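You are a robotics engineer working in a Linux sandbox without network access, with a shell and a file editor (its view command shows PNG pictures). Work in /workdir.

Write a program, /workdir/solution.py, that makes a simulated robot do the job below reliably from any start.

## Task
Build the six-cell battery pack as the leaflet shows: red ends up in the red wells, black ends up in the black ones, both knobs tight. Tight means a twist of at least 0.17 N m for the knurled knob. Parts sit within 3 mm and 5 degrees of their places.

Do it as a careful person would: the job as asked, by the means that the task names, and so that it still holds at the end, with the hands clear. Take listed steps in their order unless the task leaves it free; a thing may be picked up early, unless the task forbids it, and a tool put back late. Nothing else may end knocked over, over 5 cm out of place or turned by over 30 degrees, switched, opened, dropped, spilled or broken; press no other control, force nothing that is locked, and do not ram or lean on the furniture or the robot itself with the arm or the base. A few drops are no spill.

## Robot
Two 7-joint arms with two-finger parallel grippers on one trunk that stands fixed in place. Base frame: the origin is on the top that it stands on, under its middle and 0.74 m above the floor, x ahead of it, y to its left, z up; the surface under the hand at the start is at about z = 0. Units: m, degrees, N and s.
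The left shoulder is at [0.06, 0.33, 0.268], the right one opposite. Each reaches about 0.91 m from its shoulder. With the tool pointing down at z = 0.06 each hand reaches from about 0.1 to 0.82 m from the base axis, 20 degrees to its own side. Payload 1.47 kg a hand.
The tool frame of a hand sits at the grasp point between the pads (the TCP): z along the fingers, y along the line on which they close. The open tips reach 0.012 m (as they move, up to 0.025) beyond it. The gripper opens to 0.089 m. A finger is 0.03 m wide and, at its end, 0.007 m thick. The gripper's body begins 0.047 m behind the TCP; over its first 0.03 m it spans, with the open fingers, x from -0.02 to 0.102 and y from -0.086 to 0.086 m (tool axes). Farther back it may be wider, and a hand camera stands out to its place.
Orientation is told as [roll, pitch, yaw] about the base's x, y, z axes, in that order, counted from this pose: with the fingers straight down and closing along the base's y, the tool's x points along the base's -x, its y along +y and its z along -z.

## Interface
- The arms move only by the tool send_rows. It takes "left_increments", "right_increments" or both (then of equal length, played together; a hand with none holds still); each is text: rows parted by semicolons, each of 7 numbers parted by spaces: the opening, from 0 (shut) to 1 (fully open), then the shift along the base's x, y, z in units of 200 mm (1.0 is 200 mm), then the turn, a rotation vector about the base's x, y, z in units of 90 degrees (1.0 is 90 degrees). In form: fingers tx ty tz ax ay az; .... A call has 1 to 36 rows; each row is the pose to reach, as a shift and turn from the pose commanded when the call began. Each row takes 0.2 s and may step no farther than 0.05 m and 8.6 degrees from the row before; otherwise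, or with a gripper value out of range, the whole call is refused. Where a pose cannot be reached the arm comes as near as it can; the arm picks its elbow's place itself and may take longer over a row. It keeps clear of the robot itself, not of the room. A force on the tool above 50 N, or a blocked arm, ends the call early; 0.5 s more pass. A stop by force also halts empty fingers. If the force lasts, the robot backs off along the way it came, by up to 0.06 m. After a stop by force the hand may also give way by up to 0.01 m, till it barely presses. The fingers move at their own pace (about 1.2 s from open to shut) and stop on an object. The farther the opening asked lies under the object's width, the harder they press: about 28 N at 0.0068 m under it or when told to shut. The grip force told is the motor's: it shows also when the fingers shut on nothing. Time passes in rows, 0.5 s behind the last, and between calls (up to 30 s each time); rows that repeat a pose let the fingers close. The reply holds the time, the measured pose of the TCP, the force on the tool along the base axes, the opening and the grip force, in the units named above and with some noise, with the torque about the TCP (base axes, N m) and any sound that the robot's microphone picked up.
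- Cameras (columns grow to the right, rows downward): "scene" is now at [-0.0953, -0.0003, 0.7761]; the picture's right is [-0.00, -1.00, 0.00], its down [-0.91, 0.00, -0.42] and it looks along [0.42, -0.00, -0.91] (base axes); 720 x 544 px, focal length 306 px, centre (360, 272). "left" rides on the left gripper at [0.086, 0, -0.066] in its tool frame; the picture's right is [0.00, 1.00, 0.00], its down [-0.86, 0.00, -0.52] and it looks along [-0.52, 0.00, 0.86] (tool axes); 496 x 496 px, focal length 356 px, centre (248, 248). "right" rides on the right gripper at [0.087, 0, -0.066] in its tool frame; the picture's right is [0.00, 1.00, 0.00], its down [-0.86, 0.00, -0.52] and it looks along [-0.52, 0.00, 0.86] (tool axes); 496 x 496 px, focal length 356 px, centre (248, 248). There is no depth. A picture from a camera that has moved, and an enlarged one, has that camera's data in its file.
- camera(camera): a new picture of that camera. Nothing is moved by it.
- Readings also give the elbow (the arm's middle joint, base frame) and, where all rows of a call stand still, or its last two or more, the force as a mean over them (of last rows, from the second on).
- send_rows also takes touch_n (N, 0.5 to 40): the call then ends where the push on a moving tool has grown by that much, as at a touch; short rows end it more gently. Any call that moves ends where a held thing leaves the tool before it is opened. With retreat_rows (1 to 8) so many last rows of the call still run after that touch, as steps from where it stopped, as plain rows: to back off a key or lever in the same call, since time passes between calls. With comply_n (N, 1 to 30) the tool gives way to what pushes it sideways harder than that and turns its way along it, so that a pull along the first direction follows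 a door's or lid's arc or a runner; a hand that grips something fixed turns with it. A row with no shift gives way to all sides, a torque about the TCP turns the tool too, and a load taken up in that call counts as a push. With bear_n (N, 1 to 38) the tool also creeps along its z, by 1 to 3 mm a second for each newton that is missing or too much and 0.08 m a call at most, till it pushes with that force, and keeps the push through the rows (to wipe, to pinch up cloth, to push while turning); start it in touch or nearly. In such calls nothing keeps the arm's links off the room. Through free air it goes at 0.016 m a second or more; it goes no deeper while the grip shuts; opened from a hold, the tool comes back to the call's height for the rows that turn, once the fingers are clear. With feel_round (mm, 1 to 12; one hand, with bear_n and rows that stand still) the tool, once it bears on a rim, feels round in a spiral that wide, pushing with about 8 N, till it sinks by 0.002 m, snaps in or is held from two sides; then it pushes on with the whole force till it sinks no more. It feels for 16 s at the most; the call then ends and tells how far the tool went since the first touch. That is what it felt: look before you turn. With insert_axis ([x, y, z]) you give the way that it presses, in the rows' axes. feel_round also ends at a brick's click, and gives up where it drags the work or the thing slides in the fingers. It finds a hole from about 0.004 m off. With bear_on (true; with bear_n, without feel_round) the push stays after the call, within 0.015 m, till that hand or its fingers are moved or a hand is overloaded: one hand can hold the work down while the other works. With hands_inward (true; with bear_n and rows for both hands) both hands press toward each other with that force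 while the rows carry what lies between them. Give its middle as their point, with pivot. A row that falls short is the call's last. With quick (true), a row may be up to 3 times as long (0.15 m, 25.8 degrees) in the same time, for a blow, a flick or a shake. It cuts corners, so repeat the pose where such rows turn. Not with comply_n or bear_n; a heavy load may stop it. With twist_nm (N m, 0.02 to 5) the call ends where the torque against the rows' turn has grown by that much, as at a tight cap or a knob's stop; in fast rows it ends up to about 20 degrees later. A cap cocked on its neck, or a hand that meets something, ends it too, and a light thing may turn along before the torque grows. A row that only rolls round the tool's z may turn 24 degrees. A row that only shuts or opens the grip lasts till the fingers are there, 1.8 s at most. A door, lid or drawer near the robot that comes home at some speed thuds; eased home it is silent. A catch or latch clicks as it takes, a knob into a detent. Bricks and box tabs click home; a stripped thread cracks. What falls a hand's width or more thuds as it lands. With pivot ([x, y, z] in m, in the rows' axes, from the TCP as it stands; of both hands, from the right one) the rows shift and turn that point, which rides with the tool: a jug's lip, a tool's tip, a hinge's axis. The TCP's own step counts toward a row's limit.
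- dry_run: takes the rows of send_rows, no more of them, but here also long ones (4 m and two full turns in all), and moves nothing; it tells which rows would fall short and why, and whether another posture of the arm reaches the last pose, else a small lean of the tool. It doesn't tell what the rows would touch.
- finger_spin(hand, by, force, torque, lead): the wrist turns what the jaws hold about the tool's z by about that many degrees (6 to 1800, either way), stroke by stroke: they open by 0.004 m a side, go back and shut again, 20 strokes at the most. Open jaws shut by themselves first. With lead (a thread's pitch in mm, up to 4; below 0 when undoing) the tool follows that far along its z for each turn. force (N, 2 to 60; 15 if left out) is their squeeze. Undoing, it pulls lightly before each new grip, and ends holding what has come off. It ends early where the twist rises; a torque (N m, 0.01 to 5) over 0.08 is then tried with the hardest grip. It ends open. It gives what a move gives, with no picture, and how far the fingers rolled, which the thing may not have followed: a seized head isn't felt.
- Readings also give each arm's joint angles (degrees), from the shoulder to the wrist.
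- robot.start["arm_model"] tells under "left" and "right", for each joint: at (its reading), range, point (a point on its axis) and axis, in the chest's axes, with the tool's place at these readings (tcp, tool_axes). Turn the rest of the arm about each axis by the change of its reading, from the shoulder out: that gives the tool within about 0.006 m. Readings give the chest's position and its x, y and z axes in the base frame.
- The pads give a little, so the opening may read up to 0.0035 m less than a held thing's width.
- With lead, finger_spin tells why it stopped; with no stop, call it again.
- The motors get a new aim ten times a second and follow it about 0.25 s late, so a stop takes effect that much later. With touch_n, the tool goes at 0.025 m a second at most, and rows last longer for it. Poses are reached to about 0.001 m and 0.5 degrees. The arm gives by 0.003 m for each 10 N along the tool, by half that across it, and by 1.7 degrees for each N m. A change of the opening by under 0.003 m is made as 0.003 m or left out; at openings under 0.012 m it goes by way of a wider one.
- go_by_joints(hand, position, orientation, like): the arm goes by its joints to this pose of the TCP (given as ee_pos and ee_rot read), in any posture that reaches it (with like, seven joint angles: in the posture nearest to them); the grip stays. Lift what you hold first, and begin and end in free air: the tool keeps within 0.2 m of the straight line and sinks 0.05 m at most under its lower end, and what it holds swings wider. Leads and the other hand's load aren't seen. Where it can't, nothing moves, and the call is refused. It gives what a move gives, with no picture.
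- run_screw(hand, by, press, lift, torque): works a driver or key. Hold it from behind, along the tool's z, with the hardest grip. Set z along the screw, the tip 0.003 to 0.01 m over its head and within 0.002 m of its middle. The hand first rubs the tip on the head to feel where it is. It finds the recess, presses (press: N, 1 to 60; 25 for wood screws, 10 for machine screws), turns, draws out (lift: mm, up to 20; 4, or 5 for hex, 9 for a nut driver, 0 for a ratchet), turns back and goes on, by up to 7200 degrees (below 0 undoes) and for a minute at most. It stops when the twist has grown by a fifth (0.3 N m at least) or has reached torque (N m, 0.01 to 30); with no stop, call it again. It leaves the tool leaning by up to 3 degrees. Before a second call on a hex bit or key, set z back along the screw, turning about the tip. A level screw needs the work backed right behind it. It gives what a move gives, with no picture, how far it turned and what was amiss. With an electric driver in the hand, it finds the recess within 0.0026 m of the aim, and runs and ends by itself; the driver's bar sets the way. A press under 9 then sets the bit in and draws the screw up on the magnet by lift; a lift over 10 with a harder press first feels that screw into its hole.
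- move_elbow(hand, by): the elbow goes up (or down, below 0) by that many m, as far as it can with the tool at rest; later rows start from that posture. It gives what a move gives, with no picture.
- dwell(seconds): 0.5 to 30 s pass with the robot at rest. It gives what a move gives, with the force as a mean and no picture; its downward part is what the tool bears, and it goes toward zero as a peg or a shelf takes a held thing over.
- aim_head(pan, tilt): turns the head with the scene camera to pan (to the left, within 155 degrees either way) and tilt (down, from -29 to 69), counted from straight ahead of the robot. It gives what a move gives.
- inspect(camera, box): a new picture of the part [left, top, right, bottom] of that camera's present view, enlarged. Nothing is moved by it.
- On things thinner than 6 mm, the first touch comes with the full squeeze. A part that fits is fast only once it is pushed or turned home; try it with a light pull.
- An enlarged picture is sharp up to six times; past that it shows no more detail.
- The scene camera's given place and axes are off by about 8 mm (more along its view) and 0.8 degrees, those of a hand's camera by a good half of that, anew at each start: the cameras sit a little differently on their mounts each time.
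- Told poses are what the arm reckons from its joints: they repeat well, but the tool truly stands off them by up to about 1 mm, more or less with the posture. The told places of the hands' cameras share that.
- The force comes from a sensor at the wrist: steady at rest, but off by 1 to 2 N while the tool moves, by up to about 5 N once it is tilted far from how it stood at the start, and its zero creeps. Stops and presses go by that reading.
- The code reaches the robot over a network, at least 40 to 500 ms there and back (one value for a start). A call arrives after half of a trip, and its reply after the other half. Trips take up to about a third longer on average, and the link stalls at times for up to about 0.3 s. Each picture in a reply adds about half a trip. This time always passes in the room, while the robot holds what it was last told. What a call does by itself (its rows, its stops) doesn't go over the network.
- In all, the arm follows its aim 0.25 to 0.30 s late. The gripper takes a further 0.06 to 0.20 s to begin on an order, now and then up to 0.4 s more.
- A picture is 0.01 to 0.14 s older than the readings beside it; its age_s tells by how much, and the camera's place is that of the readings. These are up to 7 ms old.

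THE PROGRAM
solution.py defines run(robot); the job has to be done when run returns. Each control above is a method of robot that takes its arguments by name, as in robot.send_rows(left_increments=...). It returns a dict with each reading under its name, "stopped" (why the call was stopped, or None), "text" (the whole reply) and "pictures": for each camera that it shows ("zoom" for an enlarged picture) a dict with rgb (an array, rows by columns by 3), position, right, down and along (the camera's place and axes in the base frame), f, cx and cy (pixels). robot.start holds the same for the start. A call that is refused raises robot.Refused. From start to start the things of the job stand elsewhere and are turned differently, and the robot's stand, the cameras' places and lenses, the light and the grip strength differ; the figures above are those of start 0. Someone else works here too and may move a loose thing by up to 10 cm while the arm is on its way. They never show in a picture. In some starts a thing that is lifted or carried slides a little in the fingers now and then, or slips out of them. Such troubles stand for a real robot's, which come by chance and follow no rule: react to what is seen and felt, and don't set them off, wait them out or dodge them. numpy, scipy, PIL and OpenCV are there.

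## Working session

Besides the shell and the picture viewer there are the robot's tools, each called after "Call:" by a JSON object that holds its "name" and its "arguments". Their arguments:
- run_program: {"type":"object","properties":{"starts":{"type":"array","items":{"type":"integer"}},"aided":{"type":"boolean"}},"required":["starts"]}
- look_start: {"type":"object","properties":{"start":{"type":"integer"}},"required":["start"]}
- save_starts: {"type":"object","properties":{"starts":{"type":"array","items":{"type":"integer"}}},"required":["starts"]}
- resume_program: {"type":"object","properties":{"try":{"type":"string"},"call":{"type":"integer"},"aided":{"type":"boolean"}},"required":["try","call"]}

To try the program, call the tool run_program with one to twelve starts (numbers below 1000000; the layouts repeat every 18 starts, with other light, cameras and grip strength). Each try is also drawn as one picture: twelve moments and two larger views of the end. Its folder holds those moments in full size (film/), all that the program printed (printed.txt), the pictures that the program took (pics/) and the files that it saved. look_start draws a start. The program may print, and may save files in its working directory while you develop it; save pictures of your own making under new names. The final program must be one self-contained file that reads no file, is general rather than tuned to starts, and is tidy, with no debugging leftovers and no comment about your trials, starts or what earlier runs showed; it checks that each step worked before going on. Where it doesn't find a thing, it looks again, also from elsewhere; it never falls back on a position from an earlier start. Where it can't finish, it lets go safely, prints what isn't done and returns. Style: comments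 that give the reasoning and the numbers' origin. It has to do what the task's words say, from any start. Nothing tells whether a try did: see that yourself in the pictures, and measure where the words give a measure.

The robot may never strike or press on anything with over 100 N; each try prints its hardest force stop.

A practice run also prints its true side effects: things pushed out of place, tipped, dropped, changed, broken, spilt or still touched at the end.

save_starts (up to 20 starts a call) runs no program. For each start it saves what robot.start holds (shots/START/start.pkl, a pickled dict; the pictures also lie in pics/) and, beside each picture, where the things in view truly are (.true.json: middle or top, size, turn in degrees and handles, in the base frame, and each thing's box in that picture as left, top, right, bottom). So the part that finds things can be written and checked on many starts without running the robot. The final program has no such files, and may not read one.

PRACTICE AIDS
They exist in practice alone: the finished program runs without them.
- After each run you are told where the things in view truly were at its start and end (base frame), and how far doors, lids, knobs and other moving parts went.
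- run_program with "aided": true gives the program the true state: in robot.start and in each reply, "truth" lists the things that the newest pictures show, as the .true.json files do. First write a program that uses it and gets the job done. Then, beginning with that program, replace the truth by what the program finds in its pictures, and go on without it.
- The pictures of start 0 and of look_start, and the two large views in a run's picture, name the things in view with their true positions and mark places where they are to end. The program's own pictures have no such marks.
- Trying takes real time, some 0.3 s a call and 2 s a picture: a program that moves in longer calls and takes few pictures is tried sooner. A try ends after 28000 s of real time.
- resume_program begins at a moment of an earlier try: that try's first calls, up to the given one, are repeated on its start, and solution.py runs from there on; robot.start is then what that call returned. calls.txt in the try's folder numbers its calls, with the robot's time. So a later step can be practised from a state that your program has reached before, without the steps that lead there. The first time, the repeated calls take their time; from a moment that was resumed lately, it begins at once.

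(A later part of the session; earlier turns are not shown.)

```bash
cd /workdir && cat src/65_plan.py src/70_station.py
```

```text
# ---------------------------------------------------------------- choosing grips

LEAST_ROOM = 1.2 * MM  # what the arm's steps and a close look may be off by together


class Seat:
    """A part's place in the pack, in the carrier's axes."""

    def __init__(self, name, kind, xy, z, mouth, flip=False):
        self.name, self.kind = name, kind
        self.up = -1 if flip else 1  # which way the part's own z points when it is in
        self.pose = pose(turn(X, 180 * flip), (*xy, z * MM))
        self.mouth = mouth * MM      # how far above its seat the part first meets the pack
        yaws = range(0, 360, 15) if kind.round else (0,) if kind is COVER else (0, 180)
        self.ways = np.array([pose(turn(Z, yaw) @ self.pose[:3, :3], self.pose[:3, 3]) for yaw in yaws])
        self.part = None

    def holds(self, part, carrier):
        """Whether the part sits here, well within the task's 3 mm and 5 degrees."""
        misses = np.array([apart(part.pose, way) for way in carrier @ self.ways])
        degrees = angle(part.pose[:3, 2], self.up * Z) if self.kind.round else misses[:, 1].min()
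        return part.kind is self.kind and misses[0, 0] < 2.5 * MM and degrees < 3.5


class Grip:
    """A way to take a part: the tool's pose in the part's axes, and how it comes in."""

    def __init__(self, tool, width, cost):
        self.tool, self.width, self.cost = tool, width, cost
        self.hand = self.opening = self.way_out = None
        self.target = None  # the part's pose where it is to be put


def grips(part, up, square):
    """The grips worth trying on the part as it lies, each with a cost for how poorly it holds.

    In a square grip the fingers lie along the part's axis and come from the end that is to be on top.
    """
    kind, R = part.kind, part.pose[:3, :3]
    if kind.round:
        level = R.T @ np.cross(Z, R[:, 2]) if abs(R[2, 2]) < 0.999 else R.T @ X
        closings = [turn(Z, a) @ unit(level * [1, 1, 0]) for a in range(0, 360, 15)]
    else:
        closings = [s * axis for axis, half in zip(np.eye(3), kind.half) if half < 0.03 for s in (1, -1)]
    out = []
    for closing in closings:
        c = R @ closing
        if abs(c[2]) > 0.6:
            continue
        # Where the pads can touch: a line on a round part, else a face less its rounded edges.
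        half = np.maximum((kind.half * Z if kind.round else kind.half * (1 - np.abs(closing))) - 0.7 * MM, 0)
        spacing = (1 if kind.round else 2) * MM
        touch = np.array(list(itertools.product(*(np.linspace(-h, h, 1 + int(2 * h / spacing)) for h in half))))
        if kind is BRIDGE:
            touch = touch[touch[:, 2] > -2.6 * MM]
        width = 2 * (kind.half[0] if kind.round else kind.half @ np.abs(closing))
        steepest = tool_axes(closing, -R[2])[:, 1]
        alongs = [turn(closing, lean) @ steepest for lean in range(-70, 71, 10)]
        if square or abs(closing[2]) < 0.5:
            alongs = [a for a in alongs if angle(a, -up * Z) > 3 and not square] + [-up * Z] * bool(abs(closing[2]) < 0.5)
        for along in alongs:
            lean = angle(R @ along, -Z)
            if lean > 71:
                continue
            axes = tool_axes(along, closing)
            x, _, z = (touch @ axes).T
            step = max(4 * MM, np.ptp(x) / 8)
            steps = 0 if square and kind.round else int((np.ptp(x) / 2 + 8 * MM) / step)
            for u in step * np.arange(-steps, steps + 1):
                under = np.abs(x - u) < 13 * MM
                for depth in np.array([5, 7, 9, 11, 14, 20]) * MM if under.any() else ():
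                    tip = z[under].min() + depth
                    held = under & (z < tip - 1.3 * MM)
                    length = np.hypot(np.ptp(x[held]), np.ptp(z[held]))
                    if length > 4 * MM:
                        cost = 12 * MM / min(length, 25 * MM) + 5 * MM / depth + abs(u) / (0.5 * kind.size) + lean / 40
                        tool = pose(axes, axes @ (u, 0, tip - tip_reach(width)))
                        out.append(Grip(tool, width, cost + 2 * abs(c[2])))
    return sorted(out, key=lambda grip: grip.cost)


def tightness(room):
    """A cost that grows as the room shrinks."""
    return np.where(room < LEAST_ROOM, np.inf, 4 * MM / np.clip(room, LEAST_ROOM, 12 * MM))


def way_clear(tools, width, part):
    """For each tool pose, the shift up in the fingers' own plane after which they clear the part by 10 mm."""
    ups = unit(Z - tools[:, 2:3, 1] * tools[:, :3, 1])
    tips = block((-16 * MM, -width / 2, 0), (16 * MM, width / 2, tip_reach(width)))
    lowest = np.einsum("nij,kj,ni->nk", tools[:, :3, :3], tips, ups).min(1) + (tools[:, :3, 3] * ups).sum(1)
    return ups * ((apply(part.pose, part.kind.points) @ ups.T).max(0) - lowest + 10 * MM)[:, None]


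def takeable(candidates, part, hands, world):
    """Those of the grips that a hand can get to, with the costs of getting there added."""
    others, out = world.solids(part), []
    for width in {grip.width for grip in candidates}:
        group = [grip for grip in candidates if grip.width == width]
        tools = part.pose @ np.array([grip.tool for grip in group])
        ways = way_clear(tools, width, part)
        cost, openings = np.full(len(group), np.inf), np.zeros(len(group))
        todo = np.flatnonzero(gripper(width - 2 * MM).room(tools, others, 2 * MM) > LEAST_ROOM)
        for gap, extra in ((6 * MM, 0), (3 * MM, 0.7)):
            opened, room = gripper(width + 2 * gap), np.zeros(len(group))
            room[todo] = 12 * MM
            for share in (0, 0.4, 1, 2):
                free = np.flatnonzero(room > LEAST_ROOM)
                on_way = tools[free]
                on_way[:, :3, 3] += share * ways[free]
                room[free] = np.minimum(room[free], opened.room(on_way, others))
                if share < 1:
                    room[free[opened.room(on_way, [part.solid()], 2 * MM) < 1.5 * MM]] = 0
            better = tightness(room) + extra < cost
            cost[better], openings[better] = tightness(room)[better] + extra, width + 2 * gap
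            todo = todo[cost[todo] > 1]
        free = np.flatnonzero(np.isfinite(cost))
        for hand in hands if len(free) else ():
            for k, strain in zip(free, hand.strain(tools[free], world)[0]):
                if np.isfinite(strain):
                    grip = copy.copy(group[k])
                    grip.hand, grip.opening, grip.way_out = hand, openings[k], ways[k]
                    grip.cost += cost[k] + strain
                    out.append(grip)
    return sorted(out, key=lambda grip: grip.cost)


def release_height(kind, tools, width, solids):
    """How far short of its seat each tool pose has to stop so that the opening fingers touch nothing, and its room."""
    short, room, todo = np.zeros(len(tools)), np.zeros(len(tools)), np.arange(len(tools))
    # Only a cell is guided deep enough (22 mm) to be let slide the rest of the way.
    for height in np.arange(0, 15 if kind is CELL else 1, 2) * MM:
        raised = tools[todo]
        raised[:, 2, 3] += height
        short[todo], room[todo] = height, gripper(width - 2 * MM, width + LET_GO).room(raised, solids)
        todo = todo[room[todo] < 1.5 * MM]
    return short, room


def straight_in(part, seat, hands, world):
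    """Grips with which the part can go from where it lies into its seat, the best first."""
    taken, targets = takeable(grips(part, seat.up, True), part, hands, world), world.carrier @ seat.ways
    for hand, width in {(grip.hand, grip.width) for grip in taken}:
        group = [grip for grip in taken if grip.hand is hand and grip.width == width]
        tools = np.concatenate([targets @ grip.tool for grip in group])
        _, first, same = np.unique(tools.round(4).reshape(-1, 16) + 0.0, axis=0, return_index=True, return_inverse=True)
        tools = tools[first]
        short, room = release_height(part.kind, tools, width, world.solids(part))
        strain, q = hand.strain(tools, world)
        cost = tightness(room) + short / (10 * MM) + strain
        if part.kind is KNOB:  # its thread is to be started in one turn of the wrist
            cost += np.maximum(0, 250 - hand.chain.wind(q[:, 6])) / 40
        # The camera sees most of the pack from one of its ends.
        cost += np.abs(tools[:, :3, 0] @ world.carrier[:3, 1]) / 2
        for grip, costs in zip(group, cost[same.reshape(len(group), -1)]):
            grip.cost, grip.target = grip.cost + costs.min(), targets[costs.argmin()]
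    return sorted((grip for grip in taken if np.isfinite(grip.cost)), key=lambda grip: grip.cost)


def rest_poses(kind, grip, top):
    """Ways to set down a part held with that tool pose: its own direction `top` up, or so nearly that it settles.

    Gives the cost and the part's turn for each. A flat part rights itself from 50 degrees or more, so 24 is safe.
    """
    tool, on_face = grip.tool, abs(top[2]) > 0.9
    slack = (0,) if kind is CELL and on_face else (0, 12, 24) if on_face or kind is CELL else (0, 8)
    fingers = gripper(grip.width, grip.width + 2 * LET_GO)
    out = []
    for off in slack:
        lean = angle(top, -tool[:3, 2])
        if lean - off < 71 and (off == 0 or lean > off):
            R = swing(turn(np.cross(top, -tool[:3, 2]) + 1e-9, off) @ top, Z)
            room = (fingers.points @ (R[2] @ tool[:3, :3]) - fingers.wants).min() + R[2] @ tool[:3, 3] + kind.depth(R)
            out.append((float(tightness(room)) + (lean - off) / 40 + off / 16, R))
    return [option for option in out if np.isfinite(option[0])]


def free_spot(kind, R, grip, world):
    """The best place and heading on the board at which to set the part down, turned by R; and its cost."""
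    spots = apply(world.board, [(x, y, BOARD - DECK) for x in np.arange(-0.28, 0.29, 0.02)
                                for y in np.arange(-0.06, 0.125, 0.02)])
    solids = world.solids()
    edge = np.minimum(0.31 - np.abs(apply(inv(world.board), spots)[:, 0]), apply(inv(world.board), spots)[:, 1] + 0.09)
    # Room all round lets the part settle and be taken again from any side.
    around = np.min([thing.distance(spots + 0.006 * Z) for thing in solids[2:]] + [edge + 0.008], 0)
    around -= kind.half[0] if kind is CELL and abs(R[2, 2]) > 0.9 else kind.size / 2
    best = np.argsort(-around)[:40]
    best = best[around[best] > (-0.02 if kind.size > 0.1 else 0.006)]
    if not len(best):
        return np.inf, None
    targets = np.array([pose(turn(Z, yaw) @ R, spots[k] + kind.depth(R) * Z) for k in best for yaw in range(0, 360, 30)])
    tools = targets @ grip.tool
    cost = np.repeat(0.025 / np.clip(around[best], 0.005, 0.04), 12) + grip.hand.strain(tools, world)[0]
    free = np.flatnonzero(np.isfinite(cost))
    # Things may stand a few millimetres off where the head's camera saw them.
    room = np.minimum(gripper(grip.width, grip.width + 2 * LET_GO).room(tools[free], solids[2:], 0.02),
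                      bulk(kind).room(targets[free], solids[2:], 0.02))
    cost[free] += tightness(room - 5 * MM) * 2
    return cost.min(), targets[cost.argmin()]


def by_way_of_board(part, seat, hands, world):
    """Yields grips with which the part can be set down on the board nearer to the way it goes in."""
    kind, top = part.kind, seat.up * Z
    now = part.pose[2, :3]  # the part's own direction that points up

    def sideways(grip):
        if kind.round:
            return unit(-grip.tool[:3, 2] * [1, 1, 0] + 1e-9)
        axis = Y if kind.size > 0.1 else X
        return -axis * np.sign(grip.tool[:3, 2] @ axis + 1e-9)

    # Right way up if a grip allows it; else onto its side; else just to a place with more room.
    tops = [lambda grip: top, sideways] + [lambda grip: -top] * bool(now @ top < -0.5)
    candidates = grips(part, seat.up, False)
    loose = world.loose
    for top_of in tops:
        options = []
        for grip in candidates:
            if abs(top_of(grip) @ grip.tool[:3, 1]) < 0.5 and angle(top_of(grip), -grip.tool[:3, 2]) < 95:
                options += [(grip.cost + cost, grip, R) for cost, R in rest_poses(kind, grip, top_of(grip))]
        options.sort(key=lambda option: option[0])
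        for first in range(0, min(len(options), 3000), 300):
            batch = []
            for cost, grip, R in options[first:first + 300]:
                batch.append(copy.copy(grip))
                batch[-1].cost, batch[-1].target = cost, R
            world.loose = [other for other in loose if other is not part]
            plans, tried = [], []
            for grip in takeable(batch, part, hands, world):
                # Grips that differ only in depth would find the same places.
                axes = grip.target @ grip.tool[:3, :3]
                if len(tried) < 8 and not any(hand is grip.hand and np.abs(axes[2] - row).max() < 0.1
                                              for hand, row in tried):
                    tried.append((grip.hand, axes[2]))
                    cost, grip.target = free_spot(kind, grip.target, grip, world)
                    grip.cost += cost
                    plans.append(grip)
            world.loose = loose
            yield from sorted((grip for grip in plans if np.isfinite(grip.cost)), key=lambda grip: grip.cost)
# ---------------------------------------------------------------- moving about and looking

class Station:
    """The robot at its table: both hands, the head's camera, and what they have found."""

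    def __init__(self, robot):
        self.readings = dict(robot.start)
        self.hands = [Hand(robot, side, self.readings) for side in ("left", "right")]
        self.world = None
        self.head_mount, self.head_white = np.eye(4), np.zeros(2)
        DEV.job = self  # DEV

    # -- moving

    def park(self, hand):
        if apart(hand.pose, hand.rest)[0] > 0.02:
            self.travel(hand, hand.rest)

    def make_way(self, hand):
        for other in self.hands:
            if other is not hand:
                self.park(other)

    def travel(self, hand, goal):
        """Takes the hand up, across and down to the goal, no higher than it takes to clear everything."""
        start, joints = hand.pose, hand.read("joint angles")
        height = hand.rest[2, 3]
        if self.world is not None:
            if goal is not hand.rest:
                self.make_way(hand)
            fingers, solids = gripper(round(hand.opening, 2), round(hand.asked, 2)), self.world.solids()
            bodies = [(fingers, np.eye(4))] + ([(bulk(hand.load.kind), hand.load.pose)] if hand.load else [])
            # Someone may stand a cell anywhere meanwhile: stay over a standing cell's top in any case.
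            sag = min((apply(at, cloud.points) @ T[2, :3]).min() for cloud, at in bodies for T in (start, goal))
            height = BOARD + 82 * MM - sag
            while height < hand.rest[2, 3]:
                across = np.array(hand.route(start, joints, goal, height)[1])
                if all(cloud.room(across @ at, solids).min() > 10 * MM for cloud, at in bodies):
                    break
                height += 0.015
        up, across, down = hand.route(start, joints, goal, height)
        # Near the table the hand feels its way, which is slower.
        high = [T for T in down if T[2, 3] > CRUISE - MM and not hand.load]
        stop = hand.play(up + across + high) or hand.play(down[len(high):], touch_n=5)
        if stop:
            raise Trouble(f"the {hand.side} arm was stopped on its way: {stop}")

    # -- looking

    def head_look(self, point=None, span=0.4):
        """A picture of the head's camera, enlarged round the point if one is given."""
        call = self.hands[0].call
        if point is None:
            view = self.head = View(call("camera", camera="scene")["pictures"]["scene"], self.head_mount)
        else:
            box = zoom_box(self.head, point, span)
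            view = View(call("inspect", camera="scene", box=box)["pictures"]["zoom"], self.head_mount)
        view.white = self.head_white
        DEV.view("scene", view)  # DEV
        return view

    def vantage(self, part, hands, seen_from=()):
        """The hand and the pose for a clear look at the part, from another side than the earlier ones."""
        world = self.world
        poses = np.array([over(part.middle, yaw, slant, height) for yaw in range(0, 360, 30)
                          for slant in (15, 34) for height in (CRUISE, CRUISE + 0.06, CRUISE + 0.13)])
        eyes = (poses @ CAMERA)[:, :3, 3]
        marks = apply(part.pose, bulk(part.kind).points[::5])
        blockers = [(piece, inv(at), grow) for piece, at, grow in world.blockers(part, part.middle)]
        cost = 8 * np.linalg.norm(eyes - part.middle, axis=1)
        for k, eye in enumerate(eyes):
            hidden = [piece.hides(apply(back, eye), apply(back, marks), grow) for piece, back, grow in blockers]
            cost[k] += 8 * np.any(hidden, axis=0).mean()
            cost[k] += sum(max(0, 40 - angle(eye - part.middle, e - part.middle)) / 6 for e in seen_from)
        cost[gripper(OPEN).room(poses, world.solids()) < 10 * MM] = np.inf
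        options = []
        for hand in hands:
            strain, q = hand.strain(poses, world)
            total = cost + strain + np.abs(q - hand.read("joint angles")).max(1) / 120
            options.append((total.min(), hand, poses[total.argmin()]))
        least, hand, goal = min(options, key=lambda option: option[0])
        if np.isinf(least):
            raise Trouble(f"no hand can look at the {part.kind.name}")
        return hand, goal

    def find_kit(self):
        for hand in self.hands:
            self.park(hand)
        for pan in (None, 0, 30, -30):
            if pan is not None:
                self.hands[0].call("aim_head", pan=pan, tilt=62)
            board = find_board(self.head_look())
            if board is not None:
                carrier, score = find_carrier(self.head_look(board[:3, 3], 0.25), levelled(board, DECK))
                DEV.log("kit", DEV.P(board), DEV.P(carrier), score)  # DEV
                if score > 0.6:
                    self.world = World(levelled(carrier, DECK), [hand.chain.shoulder for hand in self.hands])
                    return
        raise Trouble("the kit's board and carrier were not found")

    def true_hand(self, hand, first):
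        """Finds how the hand's camera sits on its mount, from its own fingers and the carrier."""
        world, carrier_views, finger_views = self.world, [], []
        outward = heading(world.carrier[:3, 3] - hand.chain.shoulder)
        for yaw, height in ((80, 0.16), (0, 0.21), (-80, 0.16)):
            self.travel(hand, over(world.carrier[:3, 3], outward + yaw * hand.out, 28, height))
            carrier_views.append(hand.look(world.carrier[:3, 3], 0.17))
        # Over the light table the black fingers stand out best.
        self.park(hand)
        for opening, span in ((40 * MM, 0.1), (OPEN, 0.2)):
            hand.fingers(opening)
            view = hand.look(hand.pose[:3, 3], span)
            view.fingers = []
            finger_views.append((view, finger_shape(hand.opening)))
        tries = [true_camera(pose(None, z * Z), world.carrier, finger_views, [], (9, 6, 4, 2.5, 1.5))
                 for z in (-9 * MM, 0, 9 * MM)]
        mount = max(tries, key=lambda t: t[2])[0]
        carrier_views[-1].pose = carrier_views[-1].told @ mount
        carrier = find_carrier(carrier_views[-1], world.carrier)[0]
        mount, carrier, score = true_camera(mount, carrier, finger_views, carrier_views, (5, 3, 2, 1.2, 0.8))
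        DEV.log("mount", hand.side, mount[:3, 3] / MM, np.degrees(rotvec(mount[:3, :3])), DEV.P(carrier), score)  # DEV
        if score < 0.6:
            raise Trouble(f"the {hand.side} camera could not be trued")
        if first:
            world.board = world.carrier = levelled(carrier, DECK)
            self.red_wells = red_wells(carrier_views[1], carrier)
        # Each arm's reckoning is off by a millimetre or so: count both from where the carrier stands.
        hand.mount, hand.white = mount, white_of(carrier_views[1], carrier)
        hand.bias = hand.bias + world.carrier[:3, 3] - carrier[:3, 3]
        hand.offset[:3] += world.carrier[:3, 3] - carrier[:3, 3]

    def true_head(self):
        """Sets the head's camera right by the board and the carrier, whose place the hands have measured."""
        board = self.world.board
        views = [self.head_look(apply(board, (x, 0.03, 0))) for x in (-0.17, 0.17)]
        near = find_carrier(self.head_look(board[:3, 3], 0.25), board)[0]
        seen, score = fit(BOARD_SHAPE + CARRIER, near, views, (8, 5, 3, 2, 1.5), (0.02, 0.02, 0.02, 1, 1, 2), 5)
        DEV.log("head", DEV.P(seen), score)  # DEV
        if score > 0.5:
            self.head_white = white_of(views[0], seen)
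            self.head.pose = board @ inv(seen) @ self.head.pose
            self.head_mount = inv(self.head.told) @ self.head.pose

    def survey(self, span=0.44):
        """Finds the loose parts afresh with the head's camera, the arms out of its way."""
        for hand in self.hands:
            self.park(hand)
        world = self.world
        world.loose = [part for part in world.loose if world.over_pack(part.middle)]  # too hidden to find again
        depth = world.board[0, 3] + 0.14  # from the robot to the leaflets
        for x in sorted(np.arange(-0.27, span, 0.27) if span < 0.5 else np.arange(-0.54, span, 0.27), key=abs):
            spot(self.head_look(np.append(depth / 2 + 0.03, apply(world.board, (x, 0, -0.02))[1:]), depth), world, span)
        DEV.log("survey", *[p.kind.name[:2] + DEV.P(p.pose) for p in world.loose])  # DEV

    def look_round(self, part, span):
        """Two pictures of the part from different sides, by the hand that sees it best."""
        hands, views = self.hands, []
        for _ in range(2):
            hand, goal = self.vantage(part, hands, [view.eye for view in views])
            hands, hand.asked = [hand], OPEN
            self.travel(hand, goal)
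            views.append(hand.look(part.middle, span))
        return views

    def search(self, kind):
        """Looks for a part that the head's camera does not show: farther out, then from above with the hands."""
        world = self.world

        def found():
            return any(part.kind is kind for part in world.loose)

        self.survey()
        if not found():
            self.survey(0.8)
        for x, y in itertools.product((0, -0.2, 0.2, -0.4, 0.4), (0.1, -0.08)):
            if found():
                return
            place = Part(GRID, world.board @ pose(None, (x, y, BOARD - DECK)))
            with contextlib.suppress(Trouble):
                for view in self.look_round(place, 1.0):
                    spot(view, world, 0.8)

    def examine(self, part):
        """Measures a part from two sides with a hand's camera; looks over its neighbours too."""
        world, views = self.world, self.look_round(part, max(0.15, part.kind.size + 0.06))
        found = identify(part.kind, [Sighting(view, world, part) for view in views], part.middle, 0.018, world, part)
        if part in world.loose:
            world.loose.remove(part)
        if found is None:
            raise Trouble(f"the {part.kind.name} is not where it was seen")
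        DEV.log("examined", part.kind.name, DEV.P(found.pose), "%.2f" % found.score, "was", DEV.P(part.pose))  # DEV
        world.loose.append(found)
        for other in world.loose[:-1]:
            if all(view.inside(view.project(other.middle), 40) for view in views):
                better = identify(other.kind, [Sighting(view, world, other) for view in views], other.middle, 0.012,
                                  world, other)
                other.pose = (better or other).pose
        return found


def over(point, yaw, slant, height):
    """The upright tool pose at that height from which the camera sees the point `slant` degrees off plumb."""
    R = upright(yaw)
    back = (height - CAMERA[2, 3] - point[2]) * np.tan(np.radians(slant)) - CAMERA[0, 3]
    return pose(R, (*(point + back * R[:, 0])[:2], height))
```

```bash
cd /workdir && cat src/75_handle.py src/80_job.py
```

```text
# ---------------------------------------------------------------- taking and putting

CREEP = 0.005  # m/s: the arm stops 0.25 s late and gives 0.3 mm per N, so a touch at this speed ends 4 N harder
# Offsets at which a part that does not go in is tried again, the nearest first: mm along x and y, and degrees.
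SEARCH = sorted(itertools.product(range(-2, 3), range(-2, 3), (0, -0.5, 0.5)),
                key=lambda s: np.hypot(s[0], s[1]) + 2.4 * abs(s[2]))
TIGHT = 0.25   # N m: the task asks for 0.17, and the wrist's sensor is off by a few hundredths
LEAD = 0.8 * MM  # M5
ON_PACK = (4, 3, 2, 1), (0.5 * MM, 0.5 * MM, 5 * MM, 2, 2, 2)  # for confirm(): wells and studs fix all but the height


class Handler(Station):
    """Takes parts, measures them in the fingers, and puts them down."""

    def confirm(self, hand, part, reaches, firm):
        """The part where one more picture shows it, close to where it should be; None if it is not there."""
        view = hand.look(part.middle, part.kind.size + 0.05)
        view.blockers = self.world.blockers(part, part.middle)
        T, score = fit(part.kind.shape, part.pose, [view], reaches, firm)
        DEV.log("confirm", DEV.D(T, part.pose), "%.2f" % score)  # DEV
        return Part(part.kind, T, score) if score > SURE else None

    def pick(self, part, grip):
        hand, kind = grip.hand, part.kind
        hand.asked = grip.opening
        self.travel(hand, shifted(part.pose @ grip.tool, grip.way_out))
        # A last look from here: the part may have been moved, and the arm errs here as it will at the grip.
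        lean = 1e-3 if np.abs(part.pose[2, :3]).max() > 0.9999 else 1
        seen = self.confirm(hand, part, (3, 2, 1.2, 0.8), (3 * MM, 3 * MM, 0.3 * MM, lean, lean, 2))
        if seen is None or apart(seen.pose, part.pose)[0] > 4 * MM:
            raise Trouble(f"the {kind.name} has moved")
        goal = seen.pose @ grip.tool
        hand.settle(shifted(goal, grip.way_out))
        hover = hand.pose
        if not hand.feel(-grip.way_out, 0.015, 3.5):
            hand.settle(goal, tip_reach(grip.width) * Z, 0.02)
            hand.fingers(0)
        # The pads give by up to 3.5 mm.
        if hand.asked or not -4.5 * MM < hand.opening - grip.width < 2 * MM:
            hand.fingers(grip.opening)
            hand.go(hover, 0.04)
            hand.missed.append(goal)
            raise Trouble(f"the fingers did not close on the {kind.name}")
        self.world.loose.remove(part)
        # Closing has drawn the part to the middle and squared it to the pads.
        held = inv(hand.pose) @ seen.pose
        R = swing(held[:3, :3] @ grip.tool[:3, 1], Y) @ held[:3, :3]
        hand.load, hand.width = Part(kind, pose(R, held[:3, 3] * [1, 0, 1])), grip.width
        hand.shift(grip.way_out)
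        self.weigh_up(hand)

    def weigh_up(self, hand):
        """Measures where the held part sits in the fingers, and whether it has slid since the last look."""
        load = hand.load
        view = hand.look(apply(hand.pose, load.middle), load.kind.size + 0.04).seen_from_tool()
        # The pads fix the part along their y, and about their x and z; it can only slide between them.
        T, score = fit(load.kind.shape, load.pose, [view], (1.5, 1, 0.7), (0.7 * MM, 0.2 * MM, 0.3 * MM, 0.3, 0.7, 0.3))
        tries = [fit(load.kind.shape, shifted(load.pose, view.down * by * MM), [view], (4, 3, 2, 1.2, 0.7),
                     (1.5 * MM, 0.2 * MM, 3 * MM, 0.3, 6, 0.3)) for by in (0, 4, 8)]
        slid, better = max(tries, key=lambda t: t[1])
        DEV.held(load, T, score, slid, better)  # DEV
        if better > score + 0.1:
            T, score = slid, better
        if score < SURE or not hand.holds():
            raise Trouble(f"the {load.kind.name} does not sit in the fingers as it should")
        load.pose = T

    def let_go(self, hand, gap):
        """Opens the fingers by that much and draws them clear; returns the part, which is then a loose one."""
        part = Part(hand.load.kind, hand.pose @ hand.load.pose)
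        hand.fingers(hand.width + gap)
        hand.load = None
        self.world.loose.append(part)
        hand.shift(way_clear(hand.pose[None], hand.width, part)[0], 0.03)
        return part

    def set_down(self, hand, target):
        """Lowers the held part from over the target till it touches the board, and leaves it there."""
        hand.settle(shifted(target @ inv(hand.load.pose), 15 * MM * Z))
        hand.feel(-20 * MM * Z, CREEP, 2.5)
        DEV.log("set down at", DEV.D(hand.pose @ hand.load.pose, target))  # DEV
        self.let_go(hand, 2 * LET_GO)

    def carry(self, hand, target, height):
        """Brings the held part to that height over the target, and sees how it sits in the fingers there."""
        self.travel(hand, shifted(target @ inv(hand.load.pose), height * Z))
        self.weigh_up(hand)

    def sight_pack(self, hand):
        """The carrier's pose as this arm, in this posture, reckons it."""
        world = self.world
        view = hand.look(world.carrier[:3, 3] + (world.top - DECK) / 2 * Z, 0.17)
        view.blockers = world.blockers(CARRIER, world.carrier[:3, 3]) + view.held
        T, score = fit(CARRIER, world.carrier, [view], (2.5, 1.5, 1, 0.7), (2 * MM, 2 * MM, 0.3 * MM, 0.01, 0.01, 1))
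        DEV.log("carrier", DEV.D(T, world.carrier), "%.2f" % score)  # DEV
        return T if score > SURE else world.carrier

    def line_up(self, hand, seat, target):
        """Brings the held part to 3 mm over the mouth of its seat; returns the tool's pose with the part seated."""
        world, kind, load = self.world, seat.kind, hand.load
        entry = max(seat.mouth, world.top - target[2, 3] + kind.half[2] if kind is CELL else 0)
        end = -seat.up * kind.half[2] * Z  # the end that goes in first
        self.carry(hand, target, entry + 10 * MM)
        if entry > seat.mouth + 10 * MM:  # it passes between other cells, 4 mm from each
            hand.settle(shifted(target @ inv(load.pose), (entry + 5 * MM) * Z), apply(load.pose, end))
            if hand.feel((seat.mouth + 3 * MM - entry) * Z, 0.02, 3.5):
                raise Trouble(f"the {kind.name} met something above its place")
            self.weigh_up(hand)
        goal = self.sight_pack(hand) @ inv(world.carrier) @ target @ inv(load.pose)
        hand.settle(shifted(goal, (seat.mouth + 3 * MM) * Z), apply(load.pose, end), 0.02)
        DEV.log("miss", (apply(hand.pose @ load.pose, end) - apply(goal @ load.pose, end))[:2] / MM, DEV.D(hand.pose, goal))  # DEV
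        return goal

    def insert(self, hand, seat, target):
        """Lowers the held part into its seat, as far as the fingers have room; feels for the way where it catches."""
        goal = self.line_up(hand, seat, target)
        short = release_height(seat.kind, (target @ inv(hand.load.pose))[None], hand.width, self.world.solids())[0][0]
        first, free = hand.pose, hand.force
        at, untried = SEARCH[0], [s for s in SEARCH[1:] if not (seat.kind.round and s[2])]
        for _ in range(24):
            hand.feel((goal[2, 3] + (short or -3 * MM) - hand.pose[2, 3]) * Z, CREEP)
            DEV.log("peck", at, "short %d left %.1f" % (short / MM, (hand.pose[2, 3] - goal[2, 3]) / MM), DEV.D(hand.pose, first))  # DEV
            if hand.pose[2, 3] - goal[2, 3] < short + min(2.5 * MM, seat.mouth / 2):
                return
            # Press with about 6 N: a chamfer then leads the part in, or at least tells which way to go.
            hand.shift(-2 * MM * Z, CREEP)
            push = hand.force - free
            DEV.log("press", push, np.array(hand.read("moment")) * 100)  # DEV
            if push[2] > 2.5:
                hint = (*np.add(at[:2], np.round(unit(push[:2]))), at[2])
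                at = untried.pop(untried.index(hint) if np.hypot(*push[:2]) > 0.8 and hint in untried else 0)
                hand.shift(4 * MM * Z, 0.02)
                hand.go(pose(turn(Z, at[2]) @ first[:3, :3], (*first[:2, 3] + np.array(at[:2]) * MM, hand.pose[2, 3])))
        raise Trouble(f"the {seat.kind.name} does not go in")

    def start_thread(self, hand, seat, target):
        """Sets the held knob on its stud and turns it till a light pull shows that the thread has taken."""
        self.line_up(hand, seat, target)
        first = hand.pose
        for at in [s for s in SEARCH if not s[2]][:9]:
            hand.settle(shifted(first, np.array(at) * MM), speed=0.02)
            above, free = hand.pose, hand.force
            if not hand.feel(-8 * MM * Z, CREEP):
                raise Trouble("the knob missed its stud")
            hand.shift(-1 * MM * Z, CREEP)
            DEV.log("stud", at, DEV.D(hand.pose @ hand.load.pose, target), hand.force - free)  # DEV
            angles = np.arange(7, min(300, hand.chain.wind(hand.read("joint angles")[6]) - 15), 7)
            turns = [hand.load.pose @ pose(turn(Z, -a)) @ inv(hand.load.pose) for a in angles]
            stop = hand.play([hand.pose @ T for T in turns])
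            DEV.log("turned", angles[-1], hand.force - free, stop)  # DEV
            hand.shift(2 * MM * Z, CREEP)
            pull = free[2] - hand.force[2]
            DEV.log("pull", pull)  # DEV
            if stop is None and pull > 2:
                hand.shift(-1 * MM * Z, CREEP)
                return
            hand.shift(3 * MM * Z, CREEP)
            hand.play([above @ T for T in turns[::-1]])
        raise Trouble("the knob's thread does not take")

    def screw_on(self, hand, seat, target):
        """Screws the held knob onto its stud; returns it as a loose part, still to be checked."""
        self.start_thread(hand, seat, target)
        knob, hand.load = Part(KNOB, hand.pose @ hand.load.pose), None
        self.world.loose.append(knob)
        self.run_down(hand, knob.middle)
        hand.shift(20 * MM * Z)
        return knob

    def run_down(self, hand, axis):
        """Spins the knob between the fingers till it is tight; `axis` is a point on its stud."""
        for _ in range(8):  # it has six turns to go
            reply = hand.call("finger_spin", hand=hand.side, by=720, force=20, torque=TIGHT, lead=LEAD / MM)
            hand.asked = hand.opening
            if reply["stopped"]:
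                if "rose to the torque" in reply["stopped"]:
                    return
                raise Trouble(f"the knob could not be turned: {reply['stopped']}")
            # The strokes leave the tool leaning by a degree or so.
            hand.settle(pose(upright(heading(hand.pose[:3, 0])), (*axis[:2], hand.pose[2, 3])), speed=0.02)
        raise Trouble("the knob does not get tight")

    def tighten(self, knob):
        """Takes a knob that is already on its stud and runs it down."""
        world = self.world
        plans = takeable(grips(knob, 1, True), knob, self.hands, world)
        if not plans:
            raise Trouble("the knob on the stud cannot be reached")
        grip = plans[0]
        hand, hand.asked = grip.hand, grip.opening
        self.travel(hand, shifted(knob.pose @ grip.tool, grip.way_out))
        seen = self.confirm(hand, knob, *ON_PACK)
        if seen is None:
            raise Trouble("the knob is not on its stud")
        hand.settle(shifted(levelled(seen.pose, seen.middle[2]) @ grip.tool, grip.way_out))
        if hand.feel(-grip.way_out, 0.015, 3.5):
            raise Trouble("a finger met something beside the knob")
        self.run_down(hand, seen.middle)
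        hand.shift(grip.way_out)

    def drag(self, part):
        """Slides a part that the fingers cannot get round to where it has more room, with their tips on its top."""
        world, kind = self.world, part.kind
        floor = world.floor(part.middle)
        others = world.solids(part)[2 if floor else 1:]
        slides = ring(20 * MM, 0, n=16)
        slides = slides[[world.floor(part.middle + 2 * slide) == floor for slide in slides]]
        rooms = np.array([bulk(kind).room([shifted(part.pose, share * slide) for slide in slides], others, 0.03)
                          for share in (0, 0.3, 0.6, 1)])
        slide = slides[np.argmax(rooms[-1] + 3 * rooms.min(0))]
        height = part.middle[2] + kind.depth(-part.pose[:3, :3]) + tip_reach(0)
        tools = np.array([pose(upright(yaw), (*part.middle[:2], height)) for yaw in range(0, 360, 30)])
        room = np.minimum(gripper(0).room(tools, others), gripper(0).room([shifted(T, slide) for T in tools], others))
        costs = np.array([hand.strain(tools, world)[0] + tightness(room) for hand in self.hands])
        if world.over_pack(part.middle) or np.isinf(costs.min()):
            raise Trouble(f"the {kind.name} cannot be taken where it lies")
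        hand, tool = self.hands[costs.min(1).argmin()], tools[costs.min(0).argmin()]
        hand.asked = 0
        self.travel(hand, shifted(tool, 8 * MM * Z))
        if hand.feel(-13 * MM * Z, CREEP):
            hand.shift(-2 * MM * Z, CREEP)
            hand.shift(slide, 0.01)
            DEV.log("dragged", slide / MM, hand.force)  # DEV
            part.pose = shifted(part.pose, slide / 2)
        hand.shift(20 * MM * Z)
# ---------------------------------------------------------------- the job

class Job(Handler):
    """Builds the pack step by step, checks each part, and starts afresh from a look after any trouble."""

    def __init__(self, robot):
        super().__init__(robot)
        self.steps = []
        self.tight = False
        self.in_work = None  # the part last chosen
        self.vexing = []     # places where a part gave trouble; others are tried first

    def leaflet(self):
        """The leaflet's steps in its order, each a list of seats. Heights in mm over the carrier's top face."""
        cells = [[Seat(f"the cell in well {k + 1}", CELL, WELLS[k], 13, 22, flip=not red)
                  for k in range(6) if self.red_wells[k] == red] for red in (True, False)]
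        return cells + [[Seat("the grid", GRID, (0, 0), 44.5, 38)],
                        [Seat(f"bridge {k + 1}", BRIDGE, ((k - 1) * PITCH, 0), 54.5, 3) for k in range(3)],
                        [Seat("the cover", COVER, (0, 0), 65.5, 15)],
                        [Seat(f"knob {k + 1}", KNOB, POSTS[k], 77, 5) for k in range(2)]]

    def choose(self, seat):
        """The loose part to see to next: one left on the pack, else the one that lies most as the seat wants it."""
        world = self.world
        if not any(part.kind is seat.kind for part in world.loose):
            self.search(seat.kind)
        parts = [part for part in world.loose if part.kind is seat.kind]
        if not parts:
            raise Trouble(f"no {seat.kind.name} was found")
        return max(parts, key=lambda part: 9 * world.over_pack(part.middle) + seat.up * part.pose[2, 2]
                   - 0.5 * sum(np.linalg.norm(part.middle - place) < 0.02 for place in self.vexing))

    def in_reach(self, plans, part):
        """The first of the planned grips that the robot itself says it can carry out."""
        for grip in itertools.islice(plans, 12):
            self.make_way(grip.hand)
            if grip.hand.reaches(part.pose @ grip.tool, grip.target @ grip.tool):
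                return grip
        return None

    def accept(self, part, seats):
        """Counts the part as built in if it sits in one of the seats."""
        for seat in seats:
            if seat.holds(part, self.world.carrier):
                self.world.loose.remove(part)
                self.world.built.append(part)
                seat.part = part
                DEV.log("DONE", seat.name, DEV.P(inv(self.world.carrier) @ part.pose))  # DEV
                return True
        return False

    def advance(self, seats):
        """Moves one part: into the first of these empty seats, or to where it can be taken for that."""
        world, seat = self.world, seats[0]
        self.in_work = self.choose(seat)
        part = self.examine(self.in_work)
        if self.accept(part, seats):
            return
        if part.kind is KNOB and part.tilt < 8 and any(
                apart(part.pose, world.carrier @ s.pose)[0] < s.mouth + 2 * MM for s in seats):
            self.tighten(part)
            return
        grip = self.in_reach(straight_in(part, seat, self.hands, world), part)
        if grip is None:
            self.stage(part, seat)
            return
        DEV.log("DIRECT", DEV.G(grip, part))  # DEV
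        hand = grip.hand
        self.pick(part, grip)
        if seat.kind is KNOB:
            part = self.screw_on(hand, seat, grip.target)
        else:
            self.insert(hand, seat, grip.target)
            part = self.let_go(hand, LET_GO)
        part.pose = grip.target
        seen = self.confirm(hand, part, *ON_PACK)
        if seen:
            part.pose = seen.pose
            self.accept(part, seats)

    def stage(self, part, seat):
        """Sets a part that cannot go straight in down on the board, better turned or with more room round it."""
        grip = self.in_reach(by_way_of_board(part, seat, self.hands, self.world), part)
        if grip is None:
            self.drag(part)
            return
        DEV.log("STAGE", DEV.G(grip, part))  # DEV
        self.pick(part, grip)
        self.carry(grip.hand, grip.target, 15 * MM)
        self.set_down(grip.hand, grip.target)

    def review(self, seats):
        """Looks at the pack from two sides; a part that is not in its seat counts as a loose one again."""
        world = self.world
        views = self.look_round(Part(GRID, shifted(world.carrier, (world.top - DECK) * Z)), 0.17)
        for seat in [seat for seat in seats if seat.part]:
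            part = seat.part
            for view in views:
                view.blockers = world.blockers(part, part.middle)
            part.pose, score = fit(part.kind.shape, part.pose, views, (3, 2, 1.5, 1), (3 * MM,) * 3 + (3,) * 3)
            DEV.log("review", seat.name, DEV.P(inv(world.carrier) @ part.pose), "%.2f" % score)  # DEV
            if score < SURE or not seat.holds(part, world.carrier):
                world.built.remove(part)
                world.loose.append(part)
                seat.part = None

    def free_hands(self):
        """Sets down what a hand still holds."""
        for hand in self.hands:
            if hand.holds():
                grip = Grip(inv(hand.load.pose), hand.width, 0)
                grip.hand, R = hand, (hand.pose @ hand.load.pose)[:3, :3]
                k = np.abs(R[2]).argmax()
                for R in (swing(R[:, k], np.sign(R[2, k]) * Z) @ R, R):
                    cost, target = free_spot(hand.load.kind, R, grip, self.world)
                    if np.isfinite(cost):
                        self.travel(hand, shifted(target @ grip.tool, 15 * MM * Z))
                        self.set_down(hand, target)
                        break
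                else:
                    raise Trouble(f"there is no room to set the {hand.load.kind.name} down")
            hand.load = None

    def recover(self, seats):
        """Frees the hands after a trouble and looks over the table again."""
        world = self.world
        if self.in_work:
            self.vexing.append(self.in_work.middle)
        fell_in = any(hand.load and not hand.holds() and world.over_pack(hand.pose[:3, 3]) for hand in self.hands)
        self.free_hands()
        self.survey()
        if fell_in and not any(world.over_pack(part.middle) for part in world.loose):
            world.loose.append(Part(seats[0].kind, world.carrier @ seats[0].pose))

    def do_step(self, step):
        upset = False
        self.survey()
        # A part may take a drag, two turns by way of the board and its insertion; the rest is for troubles.
        for _ in range(6 * len(step) + 12):
            seats = [seat for seat in step if seat.part is None]
            try:
                if upset:
                    self.recover(seats)
                    upset = False
                if seats:
                    self.advance(seats)
                    continue
                self.review(step)
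                if all(seat.part for seat in step):
                    return
            except Trouble as trouble:
                print(f"Trying again: {trouble}.")
                DEV.trouble(trouble)  # DEV
                upset = True
        raise Trouble(f"a {step[0].kind.name} could not be put in")

    def build(self):
        retry(self.find_kit)
        for hand in self.hands:
            retry(self.true_hand, hand, hand is self.hands[0])
        retry(self.true_head)
        self.steps = self.leaflet()
        for step in self.steps:
            self.do_step(step)
        # Tightening one knob takes load off the other, so each is tried once more.
        for seat in self.steps[-1]:
            retry(self.tighten, seat.part)
        self.tight = True
        DEV.end(self)  # DEV

    def finish(self):
        """Leaves the hands empty and clear, and tells what is not done."""
        for action in (self.free_hands, *(functools.partial(self.park, hand) for hand in self.hands)):
            try:
                retry(action)
            except Trouble as trouble:
                print(f"While clearing the hands: {trouble}.")
        missing = [seat.name for step in self.steps for seat in step if seat.part is None]
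        if self.tight and not missing:
            print("The pack is built and both knobs are tight.")
        else:
            print("Not done:", ", ".join(missing) or ("the last check of the knobs" if self.steps else "the whole pack"))


def retry(action, *arguments):
    """Tries the action up to three times."""
    for _ in range(2):
        try:
            return action(*arguments)
        except Trouble as trouble:
            print(f"Trying again: {trouble}.")
            DEV.trouble(trouble)  # DEV
    return action(*arguments)


def run(robot):
    job = Job(robot)
    try:
        job.build()
    except Trouble as trouble:
        print(f"Stopped: {trouble}.")
        DEV.log("GAVE UP", trouble)  # DEV
    job.finish()
```

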